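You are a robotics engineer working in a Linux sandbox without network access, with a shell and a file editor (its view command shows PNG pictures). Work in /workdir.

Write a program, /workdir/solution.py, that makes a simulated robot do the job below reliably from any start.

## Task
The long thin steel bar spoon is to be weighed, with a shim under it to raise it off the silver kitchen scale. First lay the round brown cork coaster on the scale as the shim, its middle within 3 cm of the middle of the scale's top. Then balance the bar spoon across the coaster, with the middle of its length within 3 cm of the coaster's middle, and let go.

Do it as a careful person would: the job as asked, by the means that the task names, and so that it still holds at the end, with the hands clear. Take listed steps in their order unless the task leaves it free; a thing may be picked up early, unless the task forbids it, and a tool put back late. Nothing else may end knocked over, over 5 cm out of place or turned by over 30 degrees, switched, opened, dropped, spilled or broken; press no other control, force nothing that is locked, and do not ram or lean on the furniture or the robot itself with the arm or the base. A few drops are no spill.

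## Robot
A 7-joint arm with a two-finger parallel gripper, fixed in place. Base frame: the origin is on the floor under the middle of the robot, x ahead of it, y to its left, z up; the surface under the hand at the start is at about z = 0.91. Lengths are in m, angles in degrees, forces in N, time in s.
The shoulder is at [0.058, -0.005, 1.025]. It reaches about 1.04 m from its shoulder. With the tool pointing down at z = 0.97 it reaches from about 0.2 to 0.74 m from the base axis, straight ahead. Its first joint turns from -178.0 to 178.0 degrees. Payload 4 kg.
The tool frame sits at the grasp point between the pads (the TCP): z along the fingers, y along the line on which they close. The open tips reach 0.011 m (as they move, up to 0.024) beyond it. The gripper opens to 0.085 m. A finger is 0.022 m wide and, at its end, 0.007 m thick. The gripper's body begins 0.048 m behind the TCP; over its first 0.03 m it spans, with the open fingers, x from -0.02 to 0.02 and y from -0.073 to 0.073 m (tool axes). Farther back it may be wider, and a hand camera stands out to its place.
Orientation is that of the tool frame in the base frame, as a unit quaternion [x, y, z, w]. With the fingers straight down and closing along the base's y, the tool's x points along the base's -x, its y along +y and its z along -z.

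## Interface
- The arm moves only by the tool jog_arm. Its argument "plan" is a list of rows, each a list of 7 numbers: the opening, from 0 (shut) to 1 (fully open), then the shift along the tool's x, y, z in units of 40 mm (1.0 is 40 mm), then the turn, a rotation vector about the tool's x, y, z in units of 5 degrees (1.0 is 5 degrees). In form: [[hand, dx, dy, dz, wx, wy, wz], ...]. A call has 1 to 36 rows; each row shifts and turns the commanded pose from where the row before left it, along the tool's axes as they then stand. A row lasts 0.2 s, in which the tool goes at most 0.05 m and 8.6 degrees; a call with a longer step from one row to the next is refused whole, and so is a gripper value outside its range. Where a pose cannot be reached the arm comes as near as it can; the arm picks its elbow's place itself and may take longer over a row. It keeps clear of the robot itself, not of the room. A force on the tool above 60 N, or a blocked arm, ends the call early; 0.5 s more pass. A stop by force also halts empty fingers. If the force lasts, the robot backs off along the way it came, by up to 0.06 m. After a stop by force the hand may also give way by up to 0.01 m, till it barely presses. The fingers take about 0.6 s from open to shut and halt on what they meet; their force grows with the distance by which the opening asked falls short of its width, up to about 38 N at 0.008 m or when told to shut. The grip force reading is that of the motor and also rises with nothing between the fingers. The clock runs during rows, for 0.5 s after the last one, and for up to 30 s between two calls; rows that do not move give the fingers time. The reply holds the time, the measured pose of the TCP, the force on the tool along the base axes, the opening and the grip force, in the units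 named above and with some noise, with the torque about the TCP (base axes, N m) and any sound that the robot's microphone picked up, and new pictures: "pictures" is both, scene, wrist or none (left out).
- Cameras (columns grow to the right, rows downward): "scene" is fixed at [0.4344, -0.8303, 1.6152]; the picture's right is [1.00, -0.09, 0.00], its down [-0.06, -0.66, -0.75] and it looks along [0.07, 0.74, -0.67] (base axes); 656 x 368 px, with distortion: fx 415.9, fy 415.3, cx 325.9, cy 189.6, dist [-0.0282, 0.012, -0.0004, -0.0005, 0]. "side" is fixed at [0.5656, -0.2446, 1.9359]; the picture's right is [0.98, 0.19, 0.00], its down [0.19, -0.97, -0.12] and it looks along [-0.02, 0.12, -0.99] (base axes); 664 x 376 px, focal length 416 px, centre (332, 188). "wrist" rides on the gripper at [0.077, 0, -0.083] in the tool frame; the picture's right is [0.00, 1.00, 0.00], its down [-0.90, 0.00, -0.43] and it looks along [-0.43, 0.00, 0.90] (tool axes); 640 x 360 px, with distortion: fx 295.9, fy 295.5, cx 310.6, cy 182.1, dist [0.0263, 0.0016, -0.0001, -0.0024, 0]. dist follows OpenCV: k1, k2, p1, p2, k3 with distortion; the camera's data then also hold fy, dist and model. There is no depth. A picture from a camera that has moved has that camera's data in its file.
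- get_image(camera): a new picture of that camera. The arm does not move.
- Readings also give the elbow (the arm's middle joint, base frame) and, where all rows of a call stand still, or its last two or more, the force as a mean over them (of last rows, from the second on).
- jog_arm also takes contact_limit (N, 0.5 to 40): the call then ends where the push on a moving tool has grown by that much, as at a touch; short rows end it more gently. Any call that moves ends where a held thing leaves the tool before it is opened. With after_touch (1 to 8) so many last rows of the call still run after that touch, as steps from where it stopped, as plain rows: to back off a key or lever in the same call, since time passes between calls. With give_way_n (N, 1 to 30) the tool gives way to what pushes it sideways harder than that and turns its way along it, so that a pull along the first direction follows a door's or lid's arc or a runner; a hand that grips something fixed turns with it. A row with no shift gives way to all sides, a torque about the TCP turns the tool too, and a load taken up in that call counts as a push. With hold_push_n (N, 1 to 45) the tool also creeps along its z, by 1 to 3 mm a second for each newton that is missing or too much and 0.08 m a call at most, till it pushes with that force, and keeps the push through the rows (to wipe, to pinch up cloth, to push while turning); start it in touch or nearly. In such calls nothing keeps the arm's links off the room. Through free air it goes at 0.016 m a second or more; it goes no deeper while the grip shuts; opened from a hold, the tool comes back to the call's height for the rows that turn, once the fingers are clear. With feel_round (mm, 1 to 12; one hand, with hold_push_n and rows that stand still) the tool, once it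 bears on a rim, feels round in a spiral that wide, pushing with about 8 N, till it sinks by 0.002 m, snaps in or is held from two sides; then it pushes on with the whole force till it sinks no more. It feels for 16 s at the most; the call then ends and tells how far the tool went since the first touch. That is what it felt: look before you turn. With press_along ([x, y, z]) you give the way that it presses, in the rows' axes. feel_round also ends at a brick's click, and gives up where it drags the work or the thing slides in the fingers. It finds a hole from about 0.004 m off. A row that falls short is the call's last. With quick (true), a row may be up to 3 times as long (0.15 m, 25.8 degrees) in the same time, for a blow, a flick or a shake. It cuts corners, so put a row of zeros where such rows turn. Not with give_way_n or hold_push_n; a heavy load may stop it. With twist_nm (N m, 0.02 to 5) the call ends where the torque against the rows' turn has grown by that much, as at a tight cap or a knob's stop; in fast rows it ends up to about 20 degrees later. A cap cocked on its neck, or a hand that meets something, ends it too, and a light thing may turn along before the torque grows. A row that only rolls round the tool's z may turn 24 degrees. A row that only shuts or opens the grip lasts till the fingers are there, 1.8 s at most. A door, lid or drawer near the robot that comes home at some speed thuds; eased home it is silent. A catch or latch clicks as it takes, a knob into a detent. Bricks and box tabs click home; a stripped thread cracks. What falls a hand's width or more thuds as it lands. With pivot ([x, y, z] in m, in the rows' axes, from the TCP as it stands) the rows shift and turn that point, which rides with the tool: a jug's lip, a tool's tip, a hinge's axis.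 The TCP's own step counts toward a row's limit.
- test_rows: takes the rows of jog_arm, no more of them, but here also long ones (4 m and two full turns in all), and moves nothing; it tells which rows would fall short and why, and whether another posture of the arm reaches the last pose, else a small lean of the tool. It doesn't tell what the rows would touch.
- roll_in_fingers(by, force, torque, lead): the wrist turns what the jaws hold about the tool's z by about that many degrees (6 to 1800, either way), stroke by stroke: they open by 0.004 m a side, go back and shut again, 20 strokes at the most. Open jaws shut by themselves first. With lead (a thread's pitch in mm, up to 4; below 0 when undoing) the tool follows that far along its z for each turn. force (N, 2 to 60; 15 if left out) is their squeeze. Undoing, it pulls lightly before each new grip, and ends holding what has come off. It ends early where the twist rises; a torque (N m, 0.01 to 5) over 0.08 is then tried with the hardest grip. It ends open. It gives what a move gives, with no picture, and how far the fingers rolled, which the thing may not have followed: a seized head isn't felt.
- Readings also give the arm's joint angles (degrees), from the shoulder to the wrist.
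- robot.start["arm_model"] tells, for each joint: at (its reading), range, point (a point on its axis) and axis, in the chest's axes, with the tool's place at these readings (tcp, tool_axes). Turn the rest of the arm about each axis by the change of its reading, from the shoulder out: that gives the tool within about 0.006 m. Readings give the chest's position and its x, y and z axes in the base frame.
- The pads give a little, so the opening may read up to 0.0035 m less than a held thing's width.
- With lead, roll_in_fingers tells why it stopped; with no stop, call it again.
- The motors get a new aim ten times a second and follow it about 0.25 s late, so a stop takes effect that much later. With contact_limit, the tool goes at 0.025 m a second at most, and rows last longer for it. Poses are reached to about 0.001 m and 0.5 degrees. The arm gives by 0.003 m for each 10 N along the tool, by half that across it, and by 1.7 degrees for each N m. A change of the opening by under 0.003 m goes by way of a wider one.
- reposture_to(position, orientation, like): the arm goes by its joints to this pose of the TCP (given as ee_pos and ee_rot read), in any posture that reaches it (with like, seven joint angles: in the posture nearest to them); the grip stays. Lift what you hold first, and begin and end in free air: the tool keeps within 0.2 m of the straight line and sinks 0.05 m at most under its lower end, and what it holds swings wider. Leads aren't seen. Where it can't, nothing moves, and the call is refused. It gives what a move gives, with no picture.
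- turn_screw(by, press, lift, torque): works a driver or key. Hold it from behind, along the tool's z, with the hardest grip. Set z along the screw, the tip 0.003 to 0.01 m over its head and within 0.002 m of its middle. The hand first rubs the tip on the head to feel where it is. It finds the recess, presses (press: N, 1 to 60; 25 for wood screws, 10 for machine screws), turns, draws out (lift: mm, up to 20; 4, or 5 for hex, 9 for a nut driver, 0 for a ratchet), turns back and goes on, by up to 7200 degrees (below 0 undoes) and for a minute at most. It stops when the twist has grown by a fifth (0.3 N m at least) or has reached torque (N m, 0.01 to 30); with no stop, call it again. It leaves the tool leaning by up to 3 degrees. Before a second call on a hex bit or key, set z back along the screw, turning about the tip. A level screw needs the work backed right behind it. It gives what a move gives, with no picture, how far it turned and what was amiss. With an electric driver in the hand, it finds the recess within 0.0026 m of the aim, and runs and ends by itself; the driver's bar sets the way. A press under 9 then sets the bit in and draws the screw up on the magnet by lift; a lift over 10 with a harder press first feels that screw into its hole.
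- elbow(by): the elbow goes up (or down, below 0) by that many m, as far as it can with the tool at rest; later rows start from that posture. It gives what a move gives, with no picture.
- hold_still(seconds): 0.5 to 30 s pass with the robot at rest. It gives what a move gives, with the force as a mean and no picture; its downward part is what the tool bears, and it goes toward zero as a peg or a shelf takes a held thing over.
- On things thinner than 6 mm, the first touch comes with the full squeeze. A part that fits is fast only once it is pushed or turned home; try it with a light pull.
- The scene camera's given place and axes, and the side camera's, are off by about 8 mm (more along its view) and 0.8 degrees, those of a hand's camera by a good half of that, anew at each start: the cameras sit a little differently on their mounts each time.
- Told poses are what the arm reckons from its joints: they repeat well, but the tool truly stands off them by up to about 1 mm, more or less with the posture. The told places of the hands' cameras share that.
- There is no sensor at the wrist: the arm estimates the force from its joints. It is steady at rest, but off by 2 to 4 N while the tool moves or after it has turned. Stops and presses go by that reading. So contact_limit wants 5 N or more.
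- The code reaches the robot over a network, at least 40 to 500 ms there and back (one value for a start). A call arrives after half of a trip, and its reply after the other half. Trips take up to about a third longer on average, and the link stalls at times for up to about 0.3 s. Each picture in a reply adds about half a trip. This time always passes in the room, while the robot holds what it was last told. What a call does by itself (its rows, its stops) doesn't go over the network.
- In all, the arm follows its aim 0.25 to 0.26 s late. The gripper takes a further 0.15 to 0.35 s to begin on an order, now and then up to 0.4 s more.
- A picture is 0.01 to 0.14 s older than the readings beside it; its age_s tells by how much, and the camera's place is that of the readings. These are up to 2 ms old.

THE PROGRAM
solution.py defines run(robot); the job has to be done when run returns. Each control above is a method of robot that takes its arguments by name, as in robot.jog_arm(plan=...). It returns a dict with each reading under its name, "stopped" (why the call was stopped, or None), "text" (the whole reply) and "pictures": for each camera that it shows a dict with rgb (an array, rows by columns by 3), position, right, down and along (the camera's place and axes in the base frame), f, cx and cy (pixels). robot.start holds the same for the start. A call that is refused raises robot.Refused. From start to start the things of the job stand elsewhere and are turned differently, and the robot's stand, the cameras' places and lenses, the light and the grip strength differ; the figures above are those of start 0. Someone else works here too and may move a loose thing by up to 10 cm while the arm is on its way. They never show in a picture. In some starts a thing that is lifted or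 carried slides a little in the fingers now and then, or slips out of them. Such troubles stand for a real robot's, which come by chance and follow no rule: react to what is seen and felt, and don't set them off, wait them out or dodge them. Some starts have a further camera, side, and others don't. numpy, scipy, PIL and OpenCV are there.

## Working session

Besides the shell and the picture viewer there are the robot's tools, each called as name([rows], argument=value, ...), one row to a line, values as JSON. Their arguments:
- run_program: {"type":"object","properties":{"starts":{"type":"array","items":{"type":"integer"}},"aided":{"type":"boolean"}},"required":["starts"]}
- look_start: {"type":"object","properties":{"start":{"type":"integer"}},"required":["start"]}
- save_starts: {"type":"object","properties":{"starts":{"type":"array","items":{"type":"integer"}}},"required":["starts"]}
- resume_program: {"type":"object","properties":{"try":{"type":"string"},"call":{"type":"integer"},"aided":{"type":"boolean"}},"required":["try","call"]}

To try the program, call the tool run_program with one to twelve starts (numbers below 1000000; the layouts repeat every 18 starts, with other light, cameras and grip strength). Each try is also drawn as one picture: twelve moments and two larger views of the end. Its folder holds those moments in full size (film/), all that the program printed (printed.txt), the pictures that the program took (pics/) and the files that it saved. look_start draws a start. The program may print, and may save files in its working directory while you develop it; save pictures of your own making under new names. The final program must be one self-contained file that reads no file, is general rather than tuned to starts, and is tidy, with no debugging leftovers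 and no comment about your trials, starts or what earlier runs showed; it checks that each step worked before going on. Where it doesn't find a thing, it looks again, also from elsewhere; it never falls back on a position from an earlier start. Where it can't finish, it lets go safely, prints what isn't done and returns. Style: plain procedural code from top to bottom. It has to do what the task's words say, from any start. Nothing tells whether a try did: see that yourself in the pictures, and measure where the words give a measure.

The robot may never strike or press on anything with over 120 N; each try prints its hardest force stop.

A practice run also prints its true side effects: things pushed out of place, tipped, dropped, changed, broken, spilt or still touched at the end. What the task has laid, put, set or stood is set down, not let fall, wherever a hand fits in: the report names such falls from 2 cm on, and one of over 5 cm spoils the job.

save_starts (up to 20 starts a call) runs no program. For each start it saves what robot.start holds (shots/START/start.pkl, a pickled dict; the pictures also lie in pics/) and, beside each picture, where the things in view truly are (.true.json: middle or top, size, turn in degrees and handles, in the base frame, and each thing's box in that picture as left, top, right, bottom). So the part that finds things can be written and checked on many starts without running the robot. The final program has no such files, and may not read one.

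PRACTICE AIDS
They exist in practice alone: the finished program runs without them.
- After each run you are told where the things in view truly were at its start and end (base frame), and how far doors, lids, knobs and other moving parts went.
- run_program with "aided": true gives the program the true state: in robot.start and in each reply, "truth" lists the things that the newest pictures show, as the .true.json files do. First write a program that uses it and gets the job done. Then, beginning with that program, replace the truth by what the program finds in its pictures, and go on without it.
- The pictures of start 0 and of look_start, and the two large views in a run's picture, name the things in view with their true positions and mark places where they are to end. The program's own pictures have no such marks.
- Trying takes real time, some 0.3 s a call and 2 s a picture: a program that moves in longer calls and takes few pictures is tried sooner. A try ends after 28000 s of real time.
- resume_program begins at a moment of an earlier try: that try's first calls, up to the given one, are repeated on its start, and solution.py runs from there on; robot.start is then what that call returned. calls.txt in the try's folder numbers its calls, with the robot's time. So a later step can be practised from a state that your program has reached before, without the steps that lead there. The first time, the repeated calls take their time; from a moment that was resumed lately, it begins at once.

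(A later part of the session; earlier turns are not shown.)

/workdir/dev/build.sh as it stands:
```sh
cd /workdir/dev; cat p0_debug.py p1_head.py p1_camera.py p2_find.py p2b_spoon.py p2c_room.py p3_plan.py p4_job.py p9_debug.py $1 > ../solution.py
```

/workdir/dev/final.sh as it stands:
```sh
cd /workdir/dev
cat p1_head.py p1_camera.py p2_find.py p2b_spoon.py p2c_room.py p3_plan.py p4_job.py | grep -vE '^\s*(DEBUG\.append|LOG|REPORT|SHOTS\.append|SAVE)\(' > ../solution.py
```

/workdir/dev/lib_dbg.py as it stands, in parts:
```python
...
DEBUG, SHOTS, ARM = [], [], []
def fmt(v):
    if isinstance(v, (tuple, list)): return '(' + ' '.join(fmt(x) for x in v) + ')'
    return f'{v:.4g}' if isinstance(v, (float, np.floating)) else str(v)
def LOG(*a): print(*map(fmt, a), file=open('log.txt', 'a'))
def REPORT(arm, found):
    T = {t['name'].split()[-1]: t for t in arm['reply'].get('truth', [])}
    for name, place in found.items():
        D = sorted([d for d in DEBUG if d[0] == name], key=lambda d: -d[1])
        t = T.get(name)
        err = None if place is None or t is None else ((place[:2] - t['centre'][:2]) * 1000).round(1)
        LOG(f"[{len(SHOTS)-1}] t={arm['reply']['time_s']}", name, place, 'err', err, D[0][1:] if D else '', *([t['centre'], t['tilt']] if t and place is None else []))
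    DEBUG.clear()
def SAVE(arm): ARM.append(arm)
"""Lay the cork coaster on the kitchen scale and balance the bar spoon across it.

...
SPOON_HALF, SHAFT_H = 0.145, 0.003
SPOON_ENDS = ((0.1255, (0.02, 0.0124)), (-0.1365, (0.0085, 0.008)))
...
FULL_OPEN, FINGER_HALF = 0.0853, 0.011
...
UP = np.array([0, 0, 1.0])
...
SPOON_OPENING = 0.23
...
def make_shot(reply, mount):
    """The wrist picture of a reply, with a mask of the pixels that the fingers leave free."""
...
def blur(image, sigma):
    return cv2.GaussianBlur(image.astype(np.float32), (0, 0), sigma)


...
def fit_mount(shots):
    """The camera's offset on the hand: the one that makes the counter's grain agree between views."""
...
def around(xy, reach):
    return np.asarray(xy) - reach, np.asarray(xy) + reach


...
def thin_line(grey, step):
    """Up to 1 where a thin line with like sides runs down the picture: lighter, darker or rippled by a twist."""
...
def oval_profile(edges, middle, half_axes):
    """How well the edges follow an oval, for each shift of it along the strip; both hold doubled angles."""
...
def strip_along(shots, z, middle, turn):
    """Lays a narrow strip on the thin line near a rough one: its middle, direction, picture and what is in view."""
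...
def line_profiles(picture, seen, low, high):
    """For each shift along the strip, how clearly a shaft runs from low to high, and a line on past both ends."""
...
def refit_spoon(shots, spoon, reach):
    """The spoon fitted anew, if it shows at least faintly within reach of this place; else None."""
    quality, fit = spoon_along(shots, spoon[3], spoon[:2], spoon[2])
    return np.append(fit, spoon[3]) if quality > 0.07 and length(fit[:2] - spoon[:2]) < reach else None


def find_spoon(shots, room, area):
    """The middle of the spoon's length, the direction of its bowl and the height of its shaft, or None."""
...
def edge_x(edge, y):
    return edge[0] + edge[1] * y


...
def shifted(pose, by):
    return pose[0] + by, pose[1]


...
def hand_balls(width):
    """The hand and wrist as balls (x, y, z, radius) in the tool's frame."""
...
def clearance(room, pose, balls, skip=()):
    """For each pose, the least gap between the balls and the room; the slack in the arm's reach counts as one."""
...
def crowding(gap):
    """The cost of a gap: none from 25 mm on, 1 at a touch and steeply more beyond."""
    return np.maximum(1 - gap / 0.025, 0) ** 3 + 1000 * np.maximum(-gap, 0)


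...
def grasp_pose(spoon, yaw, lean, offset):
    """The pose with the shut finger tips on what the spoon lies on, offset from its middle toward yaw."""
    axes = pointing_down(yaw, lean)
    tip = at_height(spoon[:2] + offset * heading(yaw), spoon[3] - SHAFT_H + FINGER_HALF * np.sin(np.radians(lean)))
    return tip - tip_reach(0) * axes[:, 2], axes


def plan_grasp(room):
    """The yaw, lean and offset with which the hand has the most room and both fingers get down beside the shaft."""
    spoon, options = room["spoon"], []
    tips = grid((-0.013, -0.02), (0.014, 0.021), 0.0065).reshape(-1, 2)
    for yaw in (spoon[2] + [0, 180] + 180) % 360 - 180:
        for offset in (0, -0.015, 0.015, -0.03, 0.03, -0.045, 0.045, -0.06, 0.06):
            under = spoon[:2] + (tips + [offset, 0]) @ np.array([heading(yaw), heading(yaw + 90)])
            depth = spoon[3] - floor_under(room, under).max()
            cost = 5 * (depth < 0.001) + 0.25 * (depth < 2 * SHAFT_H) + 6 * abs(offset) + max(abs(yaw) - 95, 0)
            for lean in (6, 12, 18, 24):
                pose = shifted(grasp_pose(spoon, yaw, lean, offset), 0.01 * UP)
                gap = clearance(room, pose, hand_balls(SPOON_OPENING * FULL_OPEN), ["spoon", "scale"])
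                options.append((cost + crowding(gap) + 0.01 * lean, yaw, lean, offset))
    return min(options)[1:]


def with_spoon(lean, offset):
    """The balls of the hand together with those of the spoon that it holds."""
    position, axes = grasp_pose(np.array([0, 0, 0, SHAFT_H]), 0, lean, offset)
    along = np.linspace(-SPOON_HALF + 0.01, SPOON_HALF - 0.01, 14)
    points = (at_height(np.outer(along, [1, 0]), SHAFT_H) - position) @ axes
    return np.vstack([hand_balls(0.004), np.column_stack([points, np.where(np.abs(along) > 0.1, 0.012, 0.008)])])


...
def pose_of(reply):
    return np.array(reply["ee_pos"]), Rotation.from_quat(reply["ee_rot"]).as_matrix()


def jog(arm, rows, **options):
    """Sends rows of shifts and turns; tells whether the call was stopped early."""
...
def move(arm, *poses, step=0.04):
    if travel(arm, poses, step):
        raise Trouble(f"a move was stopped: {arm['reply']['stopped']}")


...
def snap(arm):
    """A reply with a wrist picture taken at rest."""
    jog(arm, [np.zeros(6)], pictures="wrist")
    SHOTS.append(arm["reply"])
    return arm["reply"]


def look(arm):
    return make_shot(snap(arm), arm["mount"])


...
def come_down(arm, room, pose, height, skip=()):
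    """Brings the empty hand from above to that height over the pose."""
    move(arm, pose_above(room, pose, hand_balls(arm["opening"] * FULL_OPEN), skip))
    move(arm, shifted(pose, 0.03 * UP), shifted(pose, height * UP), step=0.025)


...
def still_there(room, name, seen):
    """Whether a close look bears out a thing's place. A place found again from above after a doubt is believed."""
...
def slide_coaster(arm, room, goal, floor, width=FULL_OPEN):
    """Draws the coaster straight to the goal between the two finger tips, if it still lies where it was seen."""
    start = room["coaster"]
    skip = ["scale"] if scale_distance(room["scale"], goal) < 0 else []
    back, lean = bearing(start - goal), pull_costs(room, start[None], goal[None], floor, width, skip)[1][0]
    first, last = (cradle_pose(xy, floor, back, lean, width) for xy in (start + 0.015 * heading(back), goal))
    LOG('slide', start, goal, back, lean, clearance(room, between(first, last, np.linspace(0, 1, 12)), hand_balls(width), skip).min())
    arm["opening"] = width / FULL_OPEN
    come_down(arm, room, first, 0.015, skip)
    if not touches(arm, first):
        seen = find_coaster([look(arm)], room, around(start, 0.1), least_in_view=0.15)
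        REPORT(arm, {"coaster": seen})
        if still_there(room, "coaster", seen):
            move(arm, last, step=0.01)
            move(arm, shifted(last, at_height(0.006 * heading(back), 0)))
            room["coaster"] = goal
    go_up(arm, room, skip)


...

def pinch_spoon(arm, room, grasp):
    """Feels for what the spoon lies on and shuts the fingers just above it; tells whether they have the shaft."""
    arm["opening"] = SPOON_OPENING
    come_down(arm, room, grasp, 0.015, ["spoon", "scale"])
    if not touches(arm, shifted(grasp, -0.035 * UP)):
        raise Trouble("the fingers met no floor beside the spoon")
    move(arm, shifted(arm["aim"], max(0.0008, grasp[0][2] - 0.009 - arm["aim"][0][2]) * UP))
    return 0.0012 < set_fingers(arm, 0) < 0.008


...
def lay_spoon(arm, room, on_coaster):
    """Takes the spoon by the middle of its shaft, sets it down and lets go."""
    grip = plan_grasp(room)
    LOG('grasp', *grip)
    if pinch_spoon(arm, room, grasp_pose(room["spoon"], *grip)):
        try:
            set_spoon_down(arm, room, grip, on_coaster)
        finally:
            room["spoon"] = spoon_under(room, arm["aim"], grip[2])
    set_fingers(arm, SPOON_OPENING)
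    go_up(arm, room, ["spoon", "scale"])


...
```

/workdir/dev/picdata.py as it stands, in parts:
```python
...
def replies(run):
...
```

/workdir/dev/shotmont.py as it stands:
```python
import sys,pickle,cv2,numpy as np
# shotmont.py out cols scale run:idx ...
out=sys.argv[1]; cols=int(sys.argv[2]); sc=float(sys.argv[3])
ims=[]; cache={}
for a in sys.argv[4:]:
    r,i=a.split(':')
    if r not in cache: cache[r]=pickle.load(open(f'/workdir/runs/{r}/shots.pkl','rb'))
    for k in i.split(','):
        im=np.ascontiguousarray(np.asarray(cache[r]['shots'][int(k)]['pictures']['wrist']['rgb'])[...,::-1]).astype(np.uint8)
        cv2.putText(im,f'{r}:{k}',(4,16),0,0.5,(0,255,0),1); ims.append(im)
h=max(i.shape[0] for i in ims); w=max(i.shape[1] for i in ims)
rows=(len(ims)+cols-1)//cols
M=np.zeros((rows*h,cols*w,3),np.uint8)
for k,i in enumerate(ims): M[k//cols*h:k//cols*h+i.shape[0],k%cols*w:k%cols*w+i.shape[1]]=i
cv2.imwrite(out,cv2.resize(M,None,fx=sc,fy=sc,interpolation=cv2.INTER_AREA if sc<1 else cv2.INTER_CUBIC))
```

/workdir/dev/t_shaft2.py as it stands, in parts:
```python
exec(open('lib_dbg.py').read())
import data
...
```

```bash
cd /workdir/dev; cat picdata.py; cat t_112.py | head -30; cat ../runs/032_start143/pics/084_wrist.json
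```

```text
import glob,json,cv2,numpy as np
from scipy.spatial.transform import Rotation
def replies(run):
    out={}
    for f in sorted(glob.glob(f'/workdir/runs/{run}/pics/*_wrist.json'))[1:]:
        p=json.load(open(f)); p['rgb']=cv2.imread(f[:-4]+'png')[...,::-1]
        C=np.column_stack([p['right'],p['down'],p['along']]); M=np.array([[0,-.9,-.43],[1,0,0],[0,-.43,.9]])
        R=Rotation.from_matrix(C@np.linalg.inv(M))
        out[int(f.split('/')[-1][:3])]=dict(pictures=dict(wrist=p),ee_pos=np.array(p['position'])-R.apply([.077,0,-.083]),ee_rot=R.as_quat(),width=0.0853)
    return out
exec(open('/workdir/solution.py').read())
import picdata
R=picdata.replies('023_start112'); reps=list(R.values())
m=fit_mount([make_shot(r,np.zeros(6)) for r in reps[:9]])
for k,xy in [(4,(.499,-.136)),(6,(.499,-.136)),(16,(.499,-.136)),(22,(.499,-.136)),(24,(.499,-.136)),(28,(.499,-.136)),(51,(.499,-.136)),(54,(.499,-.136)),(120,(.466,-.377)),(139,(.466,-.377))]:
    sh=make_shot(R[k],m); rgb,seen=sample(sh,at_height(grid(*around(xy,0.028),0.002),0.916 if k<100 else .934))
    red,green,blue=rgb[seen].mean(0)
    grey = blur(np.log(rgb[..., 1:].mean(-1) + 25), 0.7)
    mottle = np.min([cv2.medianBlur(blur(np.abs(grey - cv2.blur(grey, way)), 1), 5) for way in ((1, 5), (5, 1))], 0)
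    bl=blur(np.log(rgb[..., 2] + 25), 0.7)
    mb = np.min([cv2.medianBlur(blur(np.abs(bl - cv2.blur(bl, way)), 1), 5) for way in ((1, 5), (5, 1))], 0)
    print(k,rgb[seen].mean(0).round(),'sat',round((red-blue)/red,2),'hue',round((green-blue)/(red-blue),2),'mottle',mottle.mean().round(4),mb.mean().round(4),'cork',corkiness(rgb)[seen].mean().round(2))
{"position": [0.5205, -0.3243, 1.228], "right": [0.0023, -1.0, 0.0023], "down": [-1.0, -0.0023, 0.0066], "along": [-0.0066, -0.0023, -1.0], "f": 295.9, "cx": 310.6, "cy": 182.1, "fy": 295.5, "dist": [0.0263, 0.0016, -0.0001, -0.0024, 0], "model": "radial", "age_s": 0.039}
```

```bash
cd /workdir/dev; cat > t_143.py <<'E'
exec(open('lib_dbg.py').read())
import picdata
R=picdata.replies('032_start143'); reps=list(R.values())
m=fit_mount([make_shot(r,np.zeros(6)) for r in reps[:9]])
room=dict(scale=np.array([.52,-.326,-15]),coaster=np.array([.52,-.326]),spoon=np.array([.52,-.326,0,.937]),edge=np.array([.429,0]),posts=[],fittings=np.ones((213,250)))
for ks in ([84],[84,87],[119]):
    DEBUG.clear(); sh=[make_shot(R[k],m) for k in ks]
    f=find_spoon(sh,room,around(room['spoon'][:2],.27)); print(ks,f,sorted(DEBUG,key=lambda d:-d[1])[:3])
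    if f is not None: print(plan_grasp({**room,'spoon':f}))
E
python t_143.py
```

```text
[84] None [('spoon', np.float64(0.14), array([  0.444,  -0.327, 178.   ]), np.float64(0.913)), ('spoon', np.float64(0.14), array([  0.444,  -0.327, 178.   ]), np.float64(0.913)), ('spoon', np.float64(0.14), array([  0.441,  -0.327, 178.417]), np.float64(0.921))]
[84, 87] None [('spoon', np.float64(0.14), array([  0.443,  -0.327, 178.   ]), np.float64(0.913)), ('spoon', np.float64(0.14), array([  0.443,  -0.327, 178.   ]), np.float64(0.913)), ('spoon', np.float64(0.14), array([  0.441,  -0.327, 178.313]), np.float64(0.921))]
[119] None [('spoon', np.float64(0.15), array([ 0.454, -0.326, -0.188]), np.float64(0.929)), ('spoon', np.float64(0.15), array([ 0.45 , -0.326,  0.   ]), np.float64(0.937)), ('spoon', np.float64(0.13), array([  0.473,  -0.327, 176.   ]), np.float64(0.937))]
```

```bash
cd /workdir; cat > solution.py <<'E'
def run(robot):
    r = robot.jog_arm(plan=[[0.23, 0, 0, 0, 0, 0, 0]], pictures="both")
    print(r["ee_pos"], r["width"], [(t["name"], t["centre"]) for t in r["truth"]])
E
```

```text
(no output)
```

resume_program(try="032_start143", call=55, aided=true)

```text
start 143: the program ran to its end; ended at 156 s after 1 calls; force stops 0; side effects: none; picture: runs/034_start143/film.png
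truly, at the start (base frame, m): coaster middle [0.754, -0.176, 0.913], turned -138.0 degrees; kitchen scale middle [0.52, -0.326, 0.919], turned -15.0 degrees; bar spoon middle [0.743, 0.088, 0.914], turned 0.0 degrees
truly, at the end (base frame, m): coaster middle [0.52, -0.325, 0.931], turned -156.0 degrees; kitchen scale middle [0.52, -0.326, 0.919], turned -15.0 degrees; bar spoon middle [0.665, 0.095, 0.914], turned 0.0 degrees; tall glass middle [0.874, -0.09, 0.985], turned -90.0 degrees
truly, parts that move: kitchen scale tare button slides from 0 (shut) to 2 (open) mm: -0 at the start, -0 to -0 on the way, -0 at the end; top back bar drawer slides from 0 (shut) to 475 (open) mm: 0 at the start, 0 to 0 on the way, 0 at the end; second back bar drawer slides from 0 (shut) to 475 (open) mm: 0 at the start, 0 to 0 on the way, 0 at the end; third back bar drawer slides from 0 (shut) to 475 (open) mm: 0 at the start, 0 to 0 on the way, 0 at the end
[0.7373, 0.0881, 0.9375] 0.02 [('coaster', [0.52, -0.325, 0.931]), ('kitchen scale', [0.52, -0.326, 0.919]), ('bar spoon', [0.665, 0.095, 0.914]), ('tall glass', [0.874, -0.09, 0.985])]
```

```bash
cd /workdir; cp dev/final_b.py solution.py
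```

```text
(no output)
```

```bash
cd /workdir/dev; cat > t_143.py <<'E'
exec(open('lib_dbg.py').read())
import picdata
R=picdata.replies('032_start143'); reps=list(R.values())
m=fit_mount([make_shot(r,np.zeros(6)) for r in reps[:9]])
rng=np.random.default_rng(0)
for i in range(8):
    room=dict(scale=np.array([.52,-.326,-15]),coaster=np.array([.52,-.326]),spoon=np.array([.52,-.326,0,.937])+rng.normal(0,1,4)*[.0015,.001,.3,0],edge=np.array([.429,0]),posts=[],fittings=np.ones((213,250)))
    for ks in ([84,87],[119]):
        DEBUG.clear(); sh=[make_shot(R[k],m) for k in ks]
        f=find_spoon(sh,room,around(room['spoon'][:2],.27)); print(ks,f,fmt([d[1:] for d in sorted(DEBUG,key=lambda d:-d[1])[:1]]), None if f is None else fmt(plan_grasp({**room,'spoon':f})))
E
python t_143.py
```

```text
[84, 87] None ((0.15 [  0.443  -0.327 178.208] 0.913)) None
[119] None ((0.14 [ 0.45  -0.326  0.   ] 0.937)) None
[84, 87] None ((0.15 [  0.443  -0.327 178.   ] 0.913)) None
[119] None ((0.16 [ 0.452 -0.326 -0.188] 0.937)) None
[84, 87] None ((0.15 [  0.443  -0.327 178.   ] 0.913)) None
[119] None ((0.16 [ 0.453 -0.326 -0.083] 0.937)) None
[84, 87] [  0.4388  -0.3263 178.2083   0.9335] ((0.15 [  0.443  -0.327 178.208] 0.913)) (-1.792 6 -0.03)
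[119] None ((0.14 [ 0.45  -0.326 -0.417] 0.937)) None
[84, 87] [  0.4385  -0.3263 178.2083   0.9335] ((0.15 [  0.443  -0.327 178.208] 0.913)) (-1.792 6 -0.03)
[119] None ((0.14 [ 0.453 -0.326 -0.313] 0.929)) None
[84, 87] [  0.439   -0.3264 178.1042   0.9335] ((0.15 [  0.444  -0.327 178.104] 0.913)) (-1.896 6 -0.03)
[119] None ((0.16 [ 0.452 -0.326 -0.188] 0.937)) None
[84, 87] None ((0.15 [  0.443  -0.327 178.   ] 0.913)) None
[119] None ((0.17 [ 0.451 -0.326 -0.292] 0.937)) None
[84, 87] None ((0.15 [  0.443  -0.327 178.   ] 0.913)) None
[119] None ((0.15 [ 0.452 -0.326  0.   ] 0.937)) None
```

```bash
cd /workdir/dev; cat > t_143b.py <<'E'
exec(open('lib_dbg.py').read())
import picdata
R=picdata.replies('032_start143'); reps=list(R.values())
m=fit_mount([make_shot(r,np.zeros(6)) for r in reps[:9]])
rows=[]
for ks,mid in (([84],.45),([119],.45),([135],.513)):
  for z in (0.929,0.937):
    sh=[make_shot(R[k],m) for k in ks]
    middle, turn, picture, seen = strip_along(sh, z, np.array([mid,-.326]), 0)
    slopes = np.gradient(blur(picture, 1), axis=(0, 1))
    edges = ((slopes[0] + 1j * slopes[1]) ** 2).mean(-1)
    edges *= seen / (np.abs(edges) + 0.0025)
    shaft, beyond = line_profiles(picture, seen, -0.12, 0.1)
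    bowl, knob = (oval_profile(edges, place, half_axes) for place, half_axes in SPOON_ENDS)
    s=slice(228,253,3)
    print(ks,z,'\n shaft',shaft[s].round(2),'\n beyond',beyond[s].round(2),'\n bowl',bowl[s].round(2),'\n knob',knob[s].round(2))
    line=thin_line(blur(picture.mean(-1), 0.8), 0.001)*seen
    rows+=[np.clip(np.exp(picture)-25,0,255).transpose(1,0,2),np.repeat(line.T[...,None],3,-1)*255]
cv2.imwrite('m.png',cv2.resize(np.vstack(rows)[...,::-1].astype(np.uint8),None,fx=2.5,fy=2.5))
E
python t_143b.py
```

```text
[84] 0.929 
 shaft [0.76 0.77 0.77 0.78 0.78 0.78 0.77 0.77 0.76] 
 beyond [0.11 0.15 0.19 0.21 0.23 0.24 0.23 0.22 0.21] 
 bowl [0.13 0.15 0.14 0.11 0.11 0.11 0.13 0.22 0.23] 
 knob [0. 0. 0. 0. 0. 0. 0. 0. 0.]
[84] 0.937 
 shaft [0.77 0.78 0.78 0.78 0.79 0.78 0.78 0.77 0.76] 
 beyond [0.12 0.16 0.19 0.21 0.23 0.23 0.21 0.21 0.22] 
 bowl [0.14 0.15 0.12 0.11 0.11 0.11 0.19 0.22 0.22] 
 knob [0. 0. 0. 0. 0. 0. 0. 0. 0.]
[119] 0.929 
 shaft [0.64 0.64 0.65 0.66 0.66 0.67 0.67 0.67 0.67] 
 beyond [0.11 0.14 0.18 0.2  0.21 0.22 0.26 0.3  0.33] 
 bowl [ 0.06  0.06  0.02 -0.02  0.06  0.1   0.1   0.13  0.14] 
 knob [ 0.02  0.12  0.21  0.25  0.25  0.25  0.1  -0.1  -0.1 ]
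[119] 0.937 
 shaft [0.66 0.66 0.67 0.67 0.67 0.67 0.67 0.67 0.67] 
 beyond [0.17 0.2  0.22 0.22 0.22 0.26 0.28 0.31 0.32] 
 bowl [0.06 0.02 0.02 0.11 0.15 0.14 0.13 0.13 0.1 ] 
 knob [ 0.05  0.03  0.09  0.19  0.25  0.25  0.24  0.16 -0.13]
[135] 0.929 
 shaft [0.67 0.67 0.67 0.66 0.66 0.65 0.65 0.65 0.65] 
 beyond [0.43 0.41 0.36 0.33 0.31 0.31 0.3  0.34 0.41] 
 bowl [0.06 0.08 0.15 0.25 0.41 0.46 0.45 0.31 0.22] 
 knob [ 0.08  0.1   0.11  0.14  0.19  0.19  0.08 -0.05 -0.05]
[135] 0.937 
 shaft [0.65 0.65 0.64 0.64 0.63 0.63 0.63 0.64 0.63] 
 beyond [0.39 0.32 0.24 0.19 0.19 0.22 0.28 0.32 0.35] 
 bowl [0.08 0.15 0.25 0.42 0.47 0.45 0.28 0.2  0.19] 
 knob [ 0.07  0.07  0.09  0.11  0.12  0.18  0.19  0.13 -0.02]
```

View /workdir/dev/m.png

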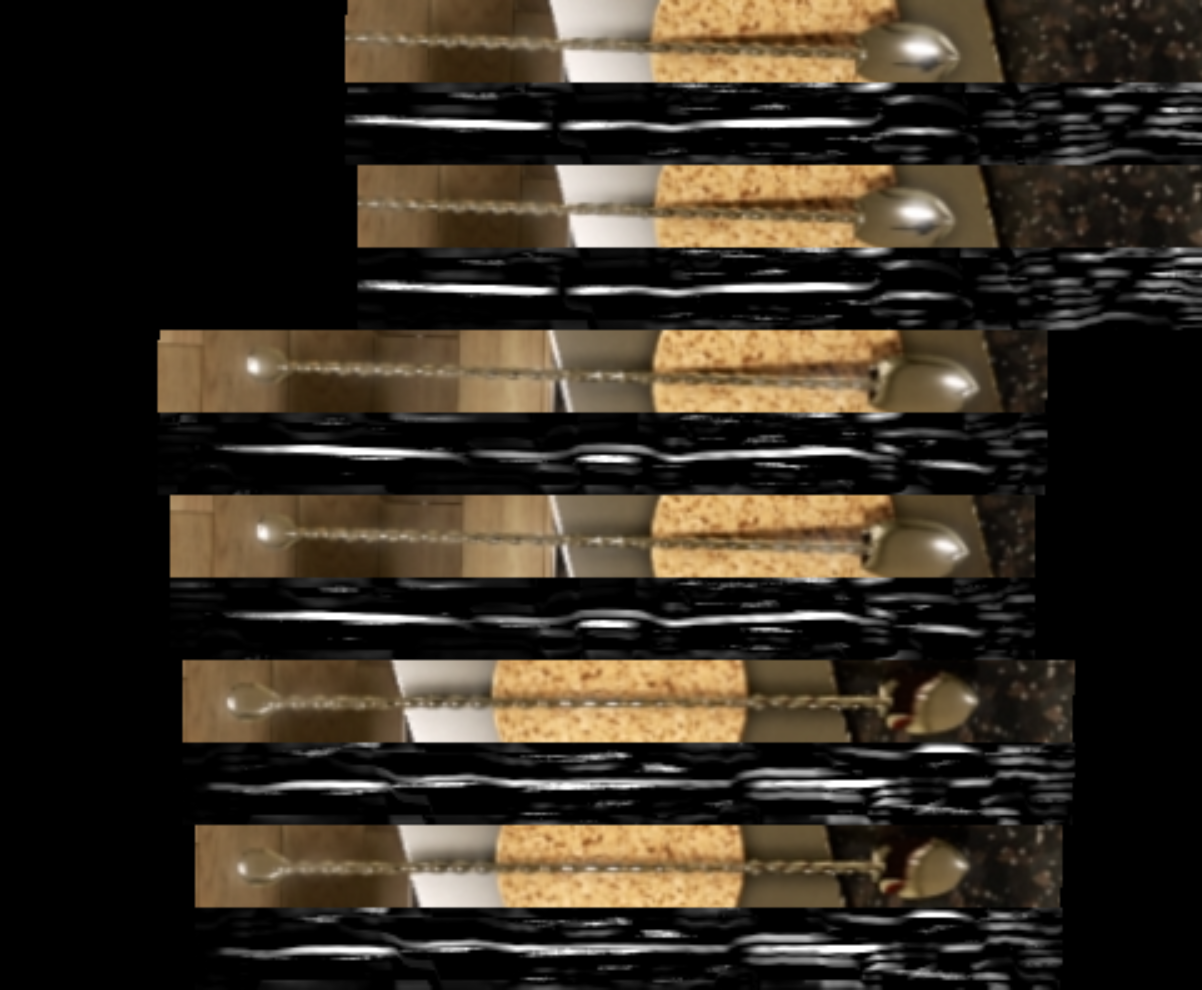

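```bash
cd /workdir/dev; cp p4_job.py bak/p4_job_b.py; cp p3_plan.py bak/p3_plan_b.py; python - <<'E'
s=open('p4_job.py').read()
def rep(a,b):
    global s
    assert s.count(a)==1,a
    s=s.replace(a,b)
rep('''    """A reply with a wrist picture taken at rest."""
    jog(arm, [np.zeros(6)], pictures="wrist")
''','''    """A reply with a wrist picture taken at rest. Later moves count from the place read here, so they don't drift."""
    jog(arm, [np.zeros(6)], pictures="wrist")
    arm["aim"] = pose_of(arm["reply"])[0], arm["aim"][1]
''')
rep("            move(arm, last, step=0.01)\n","            move(arm, first, last, step=0.01)\n")
rep('''    arm["opening"] = SPOON_OPENING
    come_down(arm, room, grasp, 0.015, ["spoon", "scale"])
    if not touches''','''    move(arm, shifted(grasp, 0.03 * UP), shifted(grasp, 0.015 * UP), step=0.025)
    if not touches''')
rep('def pinch_spoon(arm, room, grasp):','def pinch_spoon(arm, grasp):')
rep('''    """Takes the spoon by the middle of its shaft, sets it down and lets go."""
    grip = plan_grasp(room)
    LOG('grasp', *grip)
    if pinch_spoon(arm, room, grasp_pose(room["spoon"], *grip)):
''','''    """Takes the spoon by the middle of its shaft, if it still lies where it was seen, sets it down and lets go."""
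    grip = plan_grasp(room)
    LOG('grasp', *grip)
    arm["opening"] = SPOON_OPENING
    come_down(arm, room, plan_close_look(room, grip[0]), 0)
    seen = refit_spoon([look(arm)], room["spoon"], 0.012)
    REPORT(arm, {"spoon": seen})
    if (not on_coaster or still_there(room, "spoon", seen)) and pinch_spoon(arm, grasp_pose(room["spoon"], *grip)):
''')
rep('''    SAVE(arm)
    for _ in range(10):''','''    SAVE(arm)
    for _ in range(20):''')
open('p4_job.py','w').write(s)
s=open('p3_plan.py').read()
rep('''            cost = 5 * (depth < 0.001) + 0.25 * (depth < 2 * SHAFT_H) + 6 * abs(offset) + max(abs(yaw) - 95, 0)
''','''            is_unfit = depth < 0.001 or under[:, 0].mean() < edge_x(room["edge"], spoon[1])
            cost = 5 * is_unfit + 0.25 * (depth < 2 * SHAFT_H) + 6 * abs(offset) + max(abs(yaw) - 95, 0)
''')
rep('''def with_spoon(lean, offset):''','''def plan_close_look(room, yaw):
    """A pose on the way down to the spoon, leaning as far as there is room so that the spoon's far end shows."""
    poses = [shifted(grasp_pose(room["spoon"], yaw, lean, 0), 0.08 * UP) for lean in (24, 18, 12, 6)]
    return min(poses, key=lambda pose: crowding(clearance(room, pose, hand_balls(SPOON_OPENING * FULL_OPEN))))


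def with_spoon(lean, offset):''')
open('p3_plan.py','w').write(s)
E
grep -n "come_down" p4_job.py; sh build.sh; cp ../solution.py lib_dbg.py
```

```text
101:def come_down(arm, room, pose, height, skip=()):
227:    come_down(arm, room, first, 0.015, skip)
324:    come_down(arm, room, plan_close_look(room, grip[0]), 0)
```

run_program(starts=[143,132,135,129], aided=true)

```text
start 143: the program ran to its end; ended at 162 s after 68 calls; force stops 0; side effects: none; picture: runs/035_start143/film.png
truly, at the start (base frame, m): coaster middle [0.754, -0.176, 0.913], turned -138.0 degrees; kitchen scale middle [0.52, -0.326, 0.919], turned -15.0 degrees; bar spoon middle [0.743, 0.088, 0.914], turned 0.0 degrees
truly, at the end (base frame, m): coaster middle [0.52, -0.328, 0.931], turned -158.0 degrees; kitchen scale middle [0.52, -0.326, 0.919], turned -15.0 degrees; bar spoon middle [0.522, -0.327, 0.936], turned 0.0 degrees; kitchen scale tare button middle [0.551, -0.423, 0.929], slid to -0.0 (shut 0.0, open 0.002); pineapple middle [0.9, -0.33, 1.045], turned -90.0 degrees
truly, parts that move: kitchen scale tare button slides from 0 (shut) to 2 (open) mm: -0 at the start, -0 to -0 on the way, -0 at the end; top back bar drawer slides from 0 (shut) to 475 (open) mm: 0 at the start, 0 to 0 on the way, 0 at the end; second back bar drawer slides from 0 (shut) to 475 (open) mm: 0 at the start, 0 to 0 on the way, 0 at the end
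Done: the coaster lies on the middle of the scale, with the spoon balanced across it.

start 132: the program ran to its end; ended at 195 s after 74 calls; force stops 0; side effects: none; picture: runs/035_start132/film.png
truly, at the start (base frame, m): coaster middle [0.404, -0.098, 0.913], turned 119.0 degrees; kitchen scale middle [0.485, -0.356, 0.919], turned 17.0 degrees; bar spoon middle [0.743, 0.033, 0.914], turned 0.0 degrees
truly, at the end (base frame, m): coaster middle [0.485, -0.356, 0.931], turned 100.0 degrees; kitchen scale middle [0.485, -0.356, 0.919], turned 17.0 degrees; bar spoon middle [0.485, -0.355, 0.936], turned 0.0 degrees; kitchen scale tare button middle [0.563, -0.422, 0.929], slid to -0.0 (shut 0.0, open 0.002); pineapple middle [0.8, -0.33, 1.045], turned -90.0 degrees; top back bar drawer middle [0.575, -0.193, 0.787], slid to 0.0 (shut 0.0, open 0.475)
truly, parts that move: kitchen scale tare button slides from 0 (shut) to 2 (open) mm: -0 at the start, -0 to -0 on the way, -0 at the end; top back bar drawer slides from 0 (shut) to 475 (open) mm: 0 at the start, 0 to 0 on the way, 0 at the end; tap spout turns from 0 (shut) to 60 (open) degrees: 0 at the start, 0 to 0 on the way, 0 at the end; tap lever turns from 0 (shut) to 40 (open) degrees: 0 at the start, 0 to 0 on the way, 0 at the end
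Done: the coaster lies on the middle of the scale, with the spoon balanced across it.

start 135: the program ran to its end; ended at 397 s after 165 calls; force stops 0; side effects: none; picture: runs/035_start135/film.png
truly, at the start (base frame, m): coaster middle [0.85, 0.068, 0.913], turned -180.0 degrees; kitchen scale middle [0.55, -0.374, 0.919], turned -46.0 degrees; bar spoon middle [0.715, -0.033, 0.914], turned 0.0 degrees
truly, at the end (base frame, m): coaster middle [0.557, -0.372, 0.931], turned 161.0 degrees; kitchen scale middle [0.55, -0.374, 0.919], turned -46.0 degrees; bar spoon middle [0.555, -0.372, 0.936], turned -25.0 degrees; kitchen scale tare button middle [0.527, -0.473, 0.929], slid to -0.0 (shut 0.0, open 0.002); pineapple middle [0.85, -0.33, 1.045], turned -90.0 degrees; top back bar drawer middle [0.625, -0.193, 0.787], slid to 0.0 (shut 0.0, open 0.475); tall glass middle [0.81, -0.09, 0.985], turned -90.0 degrees
truly, parts that move: tap spout turns from 0 (shut) to 60 (open) degrees: 0 at the start, 0 to 0 on the way, 0 at the end; top back bar drawer slides from 0 (shut) to 475 (open) mm: 0 at the start, 0 to 0 on the way, 0 at the end; kitchen scale tare button slides from 0 (shut) to 2 (open) mm: -0 at the start, -0 to -0 on the way, -0 at the end; tap lever turns from 0 (shut) to 40 (open) degrees: 0 at the start, 0 to 0 on the way, 0 at the end; second back bar drawer slides from 0 (shut) to 475 (open) mm: 0 at the start, 0 to 0 on the way, 0 at the end; third back bar drawer slides from 0 (shut) to 475 (open) mm: 0 at the start, 0 to 0 on the way, 0 at the end
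A step did not work: a move was stopped: stopped in row 10: the held thing left the tool; the commanded pose is now the measured one
A step did not work: a move was stopped: stopped in row 11: the held thing left the tool; the commanded pose is now the measured one
Done: the coaster lies on the middle of the scale, with the spoon balanced across it.

start 129: the program ran to its end; ended at 189 s after 67 calls; force stops 0; side effects: none; picture: runs/035_start129/film.png
truly, at the start (base frame, m): coaster middle [0.657, -0.016, 0.913], turned -72.0 degrees; kitchen scale middle [0.592, -0.338, 0.919], turned 61.0 degrees; bar spoon middle [0.789, 0.075, 0.914], turned 0.0 degrees
truly, at the end (base frame, m): coaster middle [0.592, -0.339, 0.931], turned -107.0 degrees; kitchen scale middle [0.592, -0.338, 0.919], turned 61.0 degrees; bar spoon middle [0.591, -0.34, 0.936], turned 40.0 degrees; kitchen scale tare button middle [0.694, -0.332, 0.929], slid to -0.0 (shut 0.0, open 0.002); tall glass middle [0.82, -0.149, 0.985], turned -90.0 degrees; pineapple middle [0.9, -0.33, 1.045], turned -90.0 degrees
truly, parts that move: kitchen scale tare button slides from 0 (shut) to 2 (open) mm: -0 at the start, -0 to -0 on the way, -0 at the end; top back bar drawer slides from 0 (shut) to 475 (open) mm: 0 at the start, 0 to 0 on the way, 0 at the end; tap lever turns from 0 (shut) to 40 (open) degrees: 0 at the start, 0 to 0 on the way, 0 at the end
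Done: the coaster lies on the middle of the scale, with the spoon balanced across it.
```

```bash
cd /workdir; for s in 143 132 135 129; do echo == $s; grep -vE 'edge|scale|posts|stopped|pinch' runs/035_start$s/log.txt | cut -c1-170; done
```

```text
== 143
[8] t=29.4 coaster [ 0.7554 -0.1772] err [ 1.4 -1.2] (0.85 [ 0.7554 -0.1772] 0.916 1 0.15 1 0.92)
[8] t=29.4 spoon [  0.7465   0.0883 360.2711   0.913 ] err [3.5 0.3] (0.48 [  0.746   0.088 360.271] 0.913)
[9] t=62.7 coaster [ 0.7554 -0.1774] err [ 1.4 -1.4] (0.98 [ 0.7554 -0.1774] 0.916 1 0.03 1 1)
slide [ 0.7554 -0.1774] [ 0.4448 -0.05  ] -22.3 32 0.01907
[10] t=69.2 coaster [ 0.755  -0.1766] err [ 1.  -0.6] (0.96 [ 0.755  -0.1766] 0.916 0.96 0 0.24 1)
[11] t=84.1 coaster [ 0.4437 -0.0479] err [0.7 1.1] (0.92 [ 0.4437 -0.0479] 0.916 1 0.16 1 1)
[13] t=129.6 coaster [ 0.5196 -0.3281] err [ 0.6 -1.1] (0.91 [ 0.5196 -0.3281] 0.934 1 0.16 1 0.99)
[14] t=136.1 spoon [  0.7415   0.0877 359.9586   0.913 ] err [-1.5 -0.3] (0.43 [  0.742   0.088 359.959] 0.913)
grasp -0.04138 12 0
[15] t=139.7 spoon [  0.7465   0.0877 359.9586   0.913 ] err [ 3.5 -0.3] (0.31 [  0.747   0.088 359.959] 0.913)
carry [0.7105 0.1    0.981 ] 2.092e-17 0
[16] t=152.7 coaster [ 0.5194 -0.3281] err [ 0.4 -1.1] (0.91 [ 0.5194 -0.3281] 0.934 0.99 0.17 0.63 1)
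release 0.004 [0.0001 0.0003 0.0014]
[17] t=162.0 coaster [ 0.5202 -0.3291] err [ 0.2 -1.1] (0.88 [ 0.5202 -0.3291] 0.934 1 0.19 1 0.98)
[17] t=162.0 spoon [ 0.5238 -0.3288 -0.0123  0.937 ] err [ 1.8 -1.8] (0.26 [ 0.524 -0.329 -0.012] 0.937)
== 132
[8] t=34.6 coaster [ 0.4042 -0.0987] err [ 0.2 -0.7] (0.96 [ 0.4042 -0.0987] 0.916 1 0.08 1 1)
[8] t=34.6 spoon [0.744  0.0328 0.3125 0.913 ] err [ 1.  -0.2] (0.54 [0.743 0.033 0.   ] 0.913)
[9] t=68.1 coaster [ 0.4042 -0.099 ] err [ 0.2 -1. ] (0.97 [ 0.4042 -0.099 ] 0.916 1 0.07 1 1)
slide [ 0.4042 -0.099 ] [ 0.3432 -0.1   ] 0.9705 0 0.08441
[10] t=81.3 coaster [ 0.4747 -0.1062] err [-0.3 -1.2] (0.97 [ 0.4747 -0.1062] 0.916 1 0.06 1 1)
slide [ 0.4747 -0.1062] [ 0.3432 -0.11  ] 1.637 0 0.06582
[11] t=89.3 coaster [ 0.4746 -0.1064] err [-0.4 -1.4] (1 [ 0.4746 -0.1064] 0.916 1 0 0.23 1)
[12] t=101.1 coaster [ 0.3432 -0.1109] err [ 0.2 -0.9] (0.89 [ 0.3432 -0.1109] 0.916 1 0.21 1 1)
[14] t=154.0 coaster [ 0.4849 -0.3574] err [-0.1 -1.4] (0.94 [ 0.4849 -0.3574] 0.934 1 0.07 1 0.98)
[15] t=161.5 spoon [ 0.744   0.032  -0.1042  0.913 ] err [ 1. -1.] (0.45 [ 0.744  0.032 -0.104] 0.913)
grasp -0.1042 12 0
[16] t=166.9 spoon [ 0.742   0.032  -0.1042  0.913 ] err [-1. -1.] (0.32 [ 0.742  0.032 -0.104] 0.913)
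carry [ 0.509 -0.05   0.981] -0.1164 0
[17] t=183.2 coaster [ 0.4831 -0.3577] err [-1.9 -1.7] (0.91 [ 0.4831 -0.3577] 0.934 1 0.15 0.59 0.99)
release 0.0041 [0.0004 0.0005 0.0016]
[18] t=194.6 coaster [ 0.485  -0.3572] err [-0.  -1.2] (0.93 [ 0.485  -0.3572] 0.934 1 0.11 1 0.98)
[18] t=194.6 spoon [ 0.4853 -0.3578 -0.3125  0.937 ] err [ 0.3 -2.8] (0.28 [ 0.485 -0.358 -0.313] 0.937)
== 135
[8] t=28.7 coaster [0.8496 0.0663] err [-0.4 -1.7] (0.79 [0.8496 0.0663] 0.916 1 0.27 1 0.92)
[8] t=28.7 spoon [ 0.714  -0.034   0.1042  0.913 ] err [-1. -1.] (0.55 [ 0.714 -0.034  0.104] 0.913)
[9] t=64.2 coaster [0.8491 0.0664] err [-0.9 -1.6] (0.91 [0.8491 0.0664] 0.916 1 0.18 1 1)
slide [0.8491 0.0664] [0.5286 0.04  ] 4.715 32 0.008077
[10] t=73.8 coaster [0.8502 0.0661] err [ 0.2 -1.9] (1 [0.8502 0.0661] 0.916 1 0 0.22 1)
[11] t=87.5 coaster [0.5295 0.0396] err [-0.5 -1.4] (0.97 [0.5295 0.0396] 0.916 1 0.06 1 1)
slide [0.5295 0.0396] [ 0.393 -0.05 ] 33.27 0 0.02569
[12] t=94.9 coaster [0.5302 0.04  ] err [ 0.2 -1. ] (1 [0.5302 0.04  ] 0.916 1 0 0.22 1)
[13] t=106.6 coaster [ 0.3932 -0.0508] err [ 0.2 -0.8] (0.88 [ 0.3932 -0.0508] 0.916 1 0.21 1 0.98)
[22] t=167.4 coaster [ 0.4872 -0.1281] err [ 0.2 -1.1] (0.96 [ 0.4872 -0.1281] 0.916 1 0.08 1 1)
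[22] t=167.4 spoon [ 0.716  -0.034   0.1042  0.913 ] err [ 1. -1.] (0.55 [ 0.716 -0.034  0.104] 0.913)
[23] t=181.2 coaster [ 0.4872 -0.1283] err [ 0.2 -1.3] (0.98 [ 0.4872 -0.1283] 0.916 1 0.03 1 1)
slide [ 0.4872 -0.1283] [ 0.3931 -0.13  ] 1.011 0 0.04488
[24] t=188.1 coaster None err None (0.09 [ 0.5259 -0.0456] 0.916 0.12 0 0.3 0.69) (0.481 -0.218 0.913) 0
DOUBT coaster None [ 0.4872 -0.1283] None
[25] t=193.7 coaster [ 0.4808 -0.2192] err [-0.2 -1.2] (0.98 [ 0.4808 -0.2192] 0.916 1 0.04 0.86 1)
slide [ 0.4808 -0.2192] [ 0.393 -0.3  ] 42.64 0 0.01767
[27] t=211.2 coaster [ 0.4804 -0.2189] err [-0.6 -0.9] (1 [ 0.4804 -0.2189] 0.916 1 -0 0.23 1)
[28] t=221.9 coaster [ 0.393  -0.3004] err [ 0.  -1.4] (0.81 [ 0.393  -0.3004] 0.916 1 0.37 1 1)
[31] t=280.0 coaster [ 0.556  -0.3744] err [-0.  -1.4] (0.83 [ 0.556  -0.3744] 0.934 1 0.34 1 1)
[32] t=286.8 spoon [ 0.713  -0.0348  0.1042  0.913 ] err [-2.  -1.8] (0.42 [ 0.713 -0.035  0.104] 0.913)
grasp 0.1042 18 0
[33] t=291.2 spoon [ 0.717  -0.0342 -0.4167  0.913 ] err [ 2.  -1.2] (0.31 [ 0.717 -0.034 -0.417] 0.913)
carry [0.6086 0.1    0.981 ] 0.08117 -25
[42] t=333.2 coaster [ 0.5555 -0.3743] err [-0.5 -1.3] (0.77 [ 0.5555 -0.3743] 0.934 1 0.46 1 1)
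[42] t=333.2 spoon [0.657  0.0484 0.8334 0.913 ] err [ 1.  -0.6] (0.46 [0.657 0.048 0.833] 0.913)
[43] t=360.9 coaster [ 0.5556 -0.3747] err [-0.4 -1.7] (0.85 [ 0.5556 -0.3747] 0.934 1 0.3 1 1)
[44] t=368.1 spoon [0.658  0.0478 0.5209 0.913 ] err [ 2.  -1.2] (0.38 [0.658 0.048 0.521] 0.913)
grasp 0.5209 6 0
[45] t=372.5 spoon [0.657  0.0478 0.5209 0.913 ] err [ 1.  -1.2] (0.29 [0.657 0.048 0.521] 0.913)
carry [0.609 0.05  0.981] 0.4541 -25
[46] t=386.2 coaster [ 0.5545 -0.374 ] err [-1.5 -1. ] (0.9 [ 0.5545 -0.374 ] 0.934 0.99 0.15 0.62 0.99)
release 0.0038 [0.0002 0.0004 0.0004]
[47] t=396.6 coaster [ 0.5567 -0.3729] err [-0.3 -0.9] (0.85 [ 0.5567 -0.3729] 0.934 1 0.3 1 1)
[47] t=396.6 spoon [  0.5533  -0.3725 -25.179    0.937 ] err [-1.7 -0.5] (0.37 [  0.553  -0.372 -25.179] 0.937)
== 129
[8] t=38.3 coaster [ 0.6565 -0.017 ] err [-0.5 -1. ] (0.96 [ 0.6565 -0.017 ] 0.916 1 0.09 1 1)
[8] t=38.3 spoon [0.79   0.0744 0.3125 0.913 ] err [ 1.  -0.6] (0.58 [0.79  0.074 0.313] 0.913)
[9] t=73.9 coaster [ 0.6568 -0.017 ] err [-0.2 -1. ] (0.97 [ 0.6568 -0.017 ] 0.916 1 0.06 1 1)
slide [ 0.6568 -0.017 ] [ 0.4435 -0.04  ] 6.162 0 0.02184
[10] t=82.4 coaster [ 0.6573 -0.0169] err [ 0.3 -0.9] (1 [ 0.6573 -0.0169] 0.916 1 0 0.22 1)
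[11] t=95.7 coaster [ 0.4437 -0.04  ] err [-0.3 -1. ] (0.81 [ 0.4437 -0.04  ] 0.916 1 0.25 1 0.92)
[13] t=147.5 coaster [ 0.5917 -0.3385] err [ 0.7 -0.5] (0.96 [ 0.5917 -0.3385] 0.934 1 0.01 1 0.97)
[14] t=154.6 spoon [ 0.79    0.0742 -0.2083  0.913 ] err [ 1.  -0.8] (0.41 [ 0.79   0.074 -0.208] 0.913)
grasp -0.2083 18 0
[15] t=159.5 spoon [ 0.786   0.0742 -0.2083  0.913 ] err [-3.  -0.8] (0.32 [ 0.786  0.074 -0.208] 0.913)
carry [ 0.709 -0.05   0.981] 40 40
[16] t=174.8 coaster [ 0.5909 -0.3389] err [-0.1 -0.9] (0.92 [ 0.5909 -0.3389] 0.934 1 0.13 0.57 0.99)
release 0.004 [0.     0.0006 0.0003]
[17] t=188.3 coaster [ 0.5923 -0.3391] err [ 0.3 -0.1] (0.94 [ 0.5923 -0.3391] 0.934 1 0.02 1 0.95)
[17] t=188.3 spoon [ 0.591  -0.3418 39.1411  0.937 ] err [-0.  -1.8] (0.17 [ 0.591 -0.342 39.141] 0.937)
```

```bash
cd /workdir; sed -n 12,22p runs/035_start135/log.txt | cut -c1-220; cd dev; python shotmont.py m.png 2 1 035_start143:15 035_start129:15 035_start135:33,45
```

```text
[13] t=106.6 coaster [ 0.3932 -0.0508] err [ 0.2 -0.8] (0.88 [ 0.3932 -0.0508] 0.916 1 0.21 1 0.98)
pinch (0.0002678 40) [ 0.3932 -0.0508] [0.3786 0.0008]
stopped stopped in row 10: the held thing left the tool; the commanded pose is now the measured one [ 0.4648 -0.2421  1.0033] 0
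TROUBLE a move was stopped: stopped in row 10: the held thing left the tool; the commanded pose is now the measured one
[22] t=167.4 edge [0.3786 0.0005] err None (1 1)
[22] t=167.4 scale [  0.5499  -0.3749 134.2028] err [-0.1 -0.9] (0.67 [  0.5499  -0.3749 134.2028] 0.69 1 0.98)
[22] t=167.4 coaster [ 0.4872 -0.1281] err [ 0.2 -1.1] (0.96 [ 0.4872 -0.1281] 0.916 1 0.08 1 1)
[22] t=167.4 spoon [ 0.716  -0.034   0.1042  0.913 ] err [ 1. -1.] (0.55 [ 0.716 -0.034  0.104] 0.913)
posts ([ 0.8086 -0.091 ] [ 0.8136 -0.32  ])
[23] t=181.2 coaster [ 0.4872 -0.1283] err [ 0.2 -1.3] (0.98 [ 0.4872 -0.1283] 0.916 1 0.03 1 1)
slide [ 0.4872 -0.1283] [ 0.3931 -0.13  ] 1.011 0 0.04488
```

View /workdir/dev/m.png

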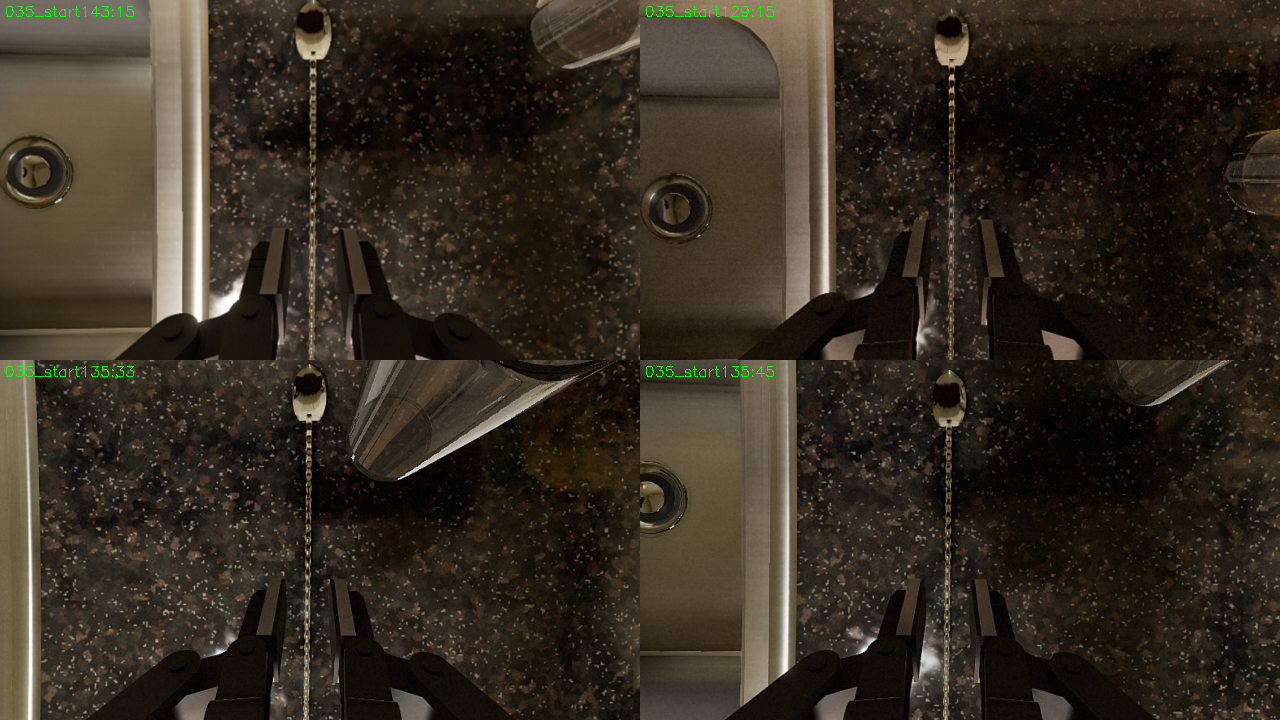

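```bash
cd /workdir/dev; sh final.sh; cp ../solution.py final_c.py; cd ..; wc -l solution.py; grep -nE 'DEBUG|LOG|REPORT|SHOTS|SAVE|truth|open\(|pickle' solution.py; awk 'length>120{print FILENAME": "FNR}' solution.py; diff dev/final_b.py solution.py
```

```text
1239 solution.py
812c812,813
<             cost = 5 * (depth < 0.001) + 0.25 * (depth < 2 * SHAFT_H) + 6 * abs(offset) + max(abs(yaw) - 95, 0)
---
>             is_unfit = depth < 0.001 or under[:, 0].mean() < edge_x(room["edge"], spoon[1])
>             cost = 5 * is_unfit + 0.25 * (depth < 2 * SHAFT_H) + 6 * abs(offset) + max(abs(yaw) - 95, 0)
819a821,826
> def plan_close_look(room, yaw):
>     """A pose on the way down to the spoon, leaning as far as there is room so that the spoon's far end shows."""
>     poses = [shifted(grasp_pose(room["spoon"], yaw, lean, 0), 0.08 * UP) for lean in (24, 18, 12, 6)]
>     return min(poses, key=lambda pose: crowding(clearance(room, pose, hand_balls(SPOON_OPENING * FULL_OPEN))))
> 
> 
935c942
<     """A reply with a wrist picture taken at rest."""
---
>     """A reply with a wrist picture taken at rest. Later moves count from the place read here, so they don't drift."""
936a944
>     arm["aim"] = pose_of(arm["reply"])[0], arm["aim"][1]
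1078c1086
<             move(arm, last, step=0.01)
---
>             move(arm, first, last, step=0.01)
1129c1137
< def pinch_spoon(arm, room, grasp):
---
> def pinch_spoon(arm, grasp):
1131,1132c1139
<     arm["opening"] = SPOON_OPENING
<     come_down(arm, room, grasp, 0.015, ["spoon", "scale"])
---
>     move(arm, shifted(grasp, 0.03 * UP), shifted(grasp, 0.015 * UP), step=0.025)
1162c1169
<     """Takes the spoon by the middle of its shaft, sets it down and lets go."""
---
>     """Takes the spoon by the middle of its shaft, if it still lies where it was seen, sets it down and lets go."""
1164c1171,1174
<     if pinch_spoon(arm, room, grasp_pose(room["spoon"], *grip)):
---
>     arm["opening"] = SPOON_OPENING
>     come_down(arm, room, plan_close_look(room, grip[0]), 0)
>     seen = refit_spoon([look(arm)], room["spoon"], 0.012)
>     if (not on_coaster or still_there(room, "spoon", seen)) and pinch_spoon(arm, grasp_pose(room["spoon"], *grip)):
1219c1229
<     for _ in range(10):
---
>     for _ in range(20):
```

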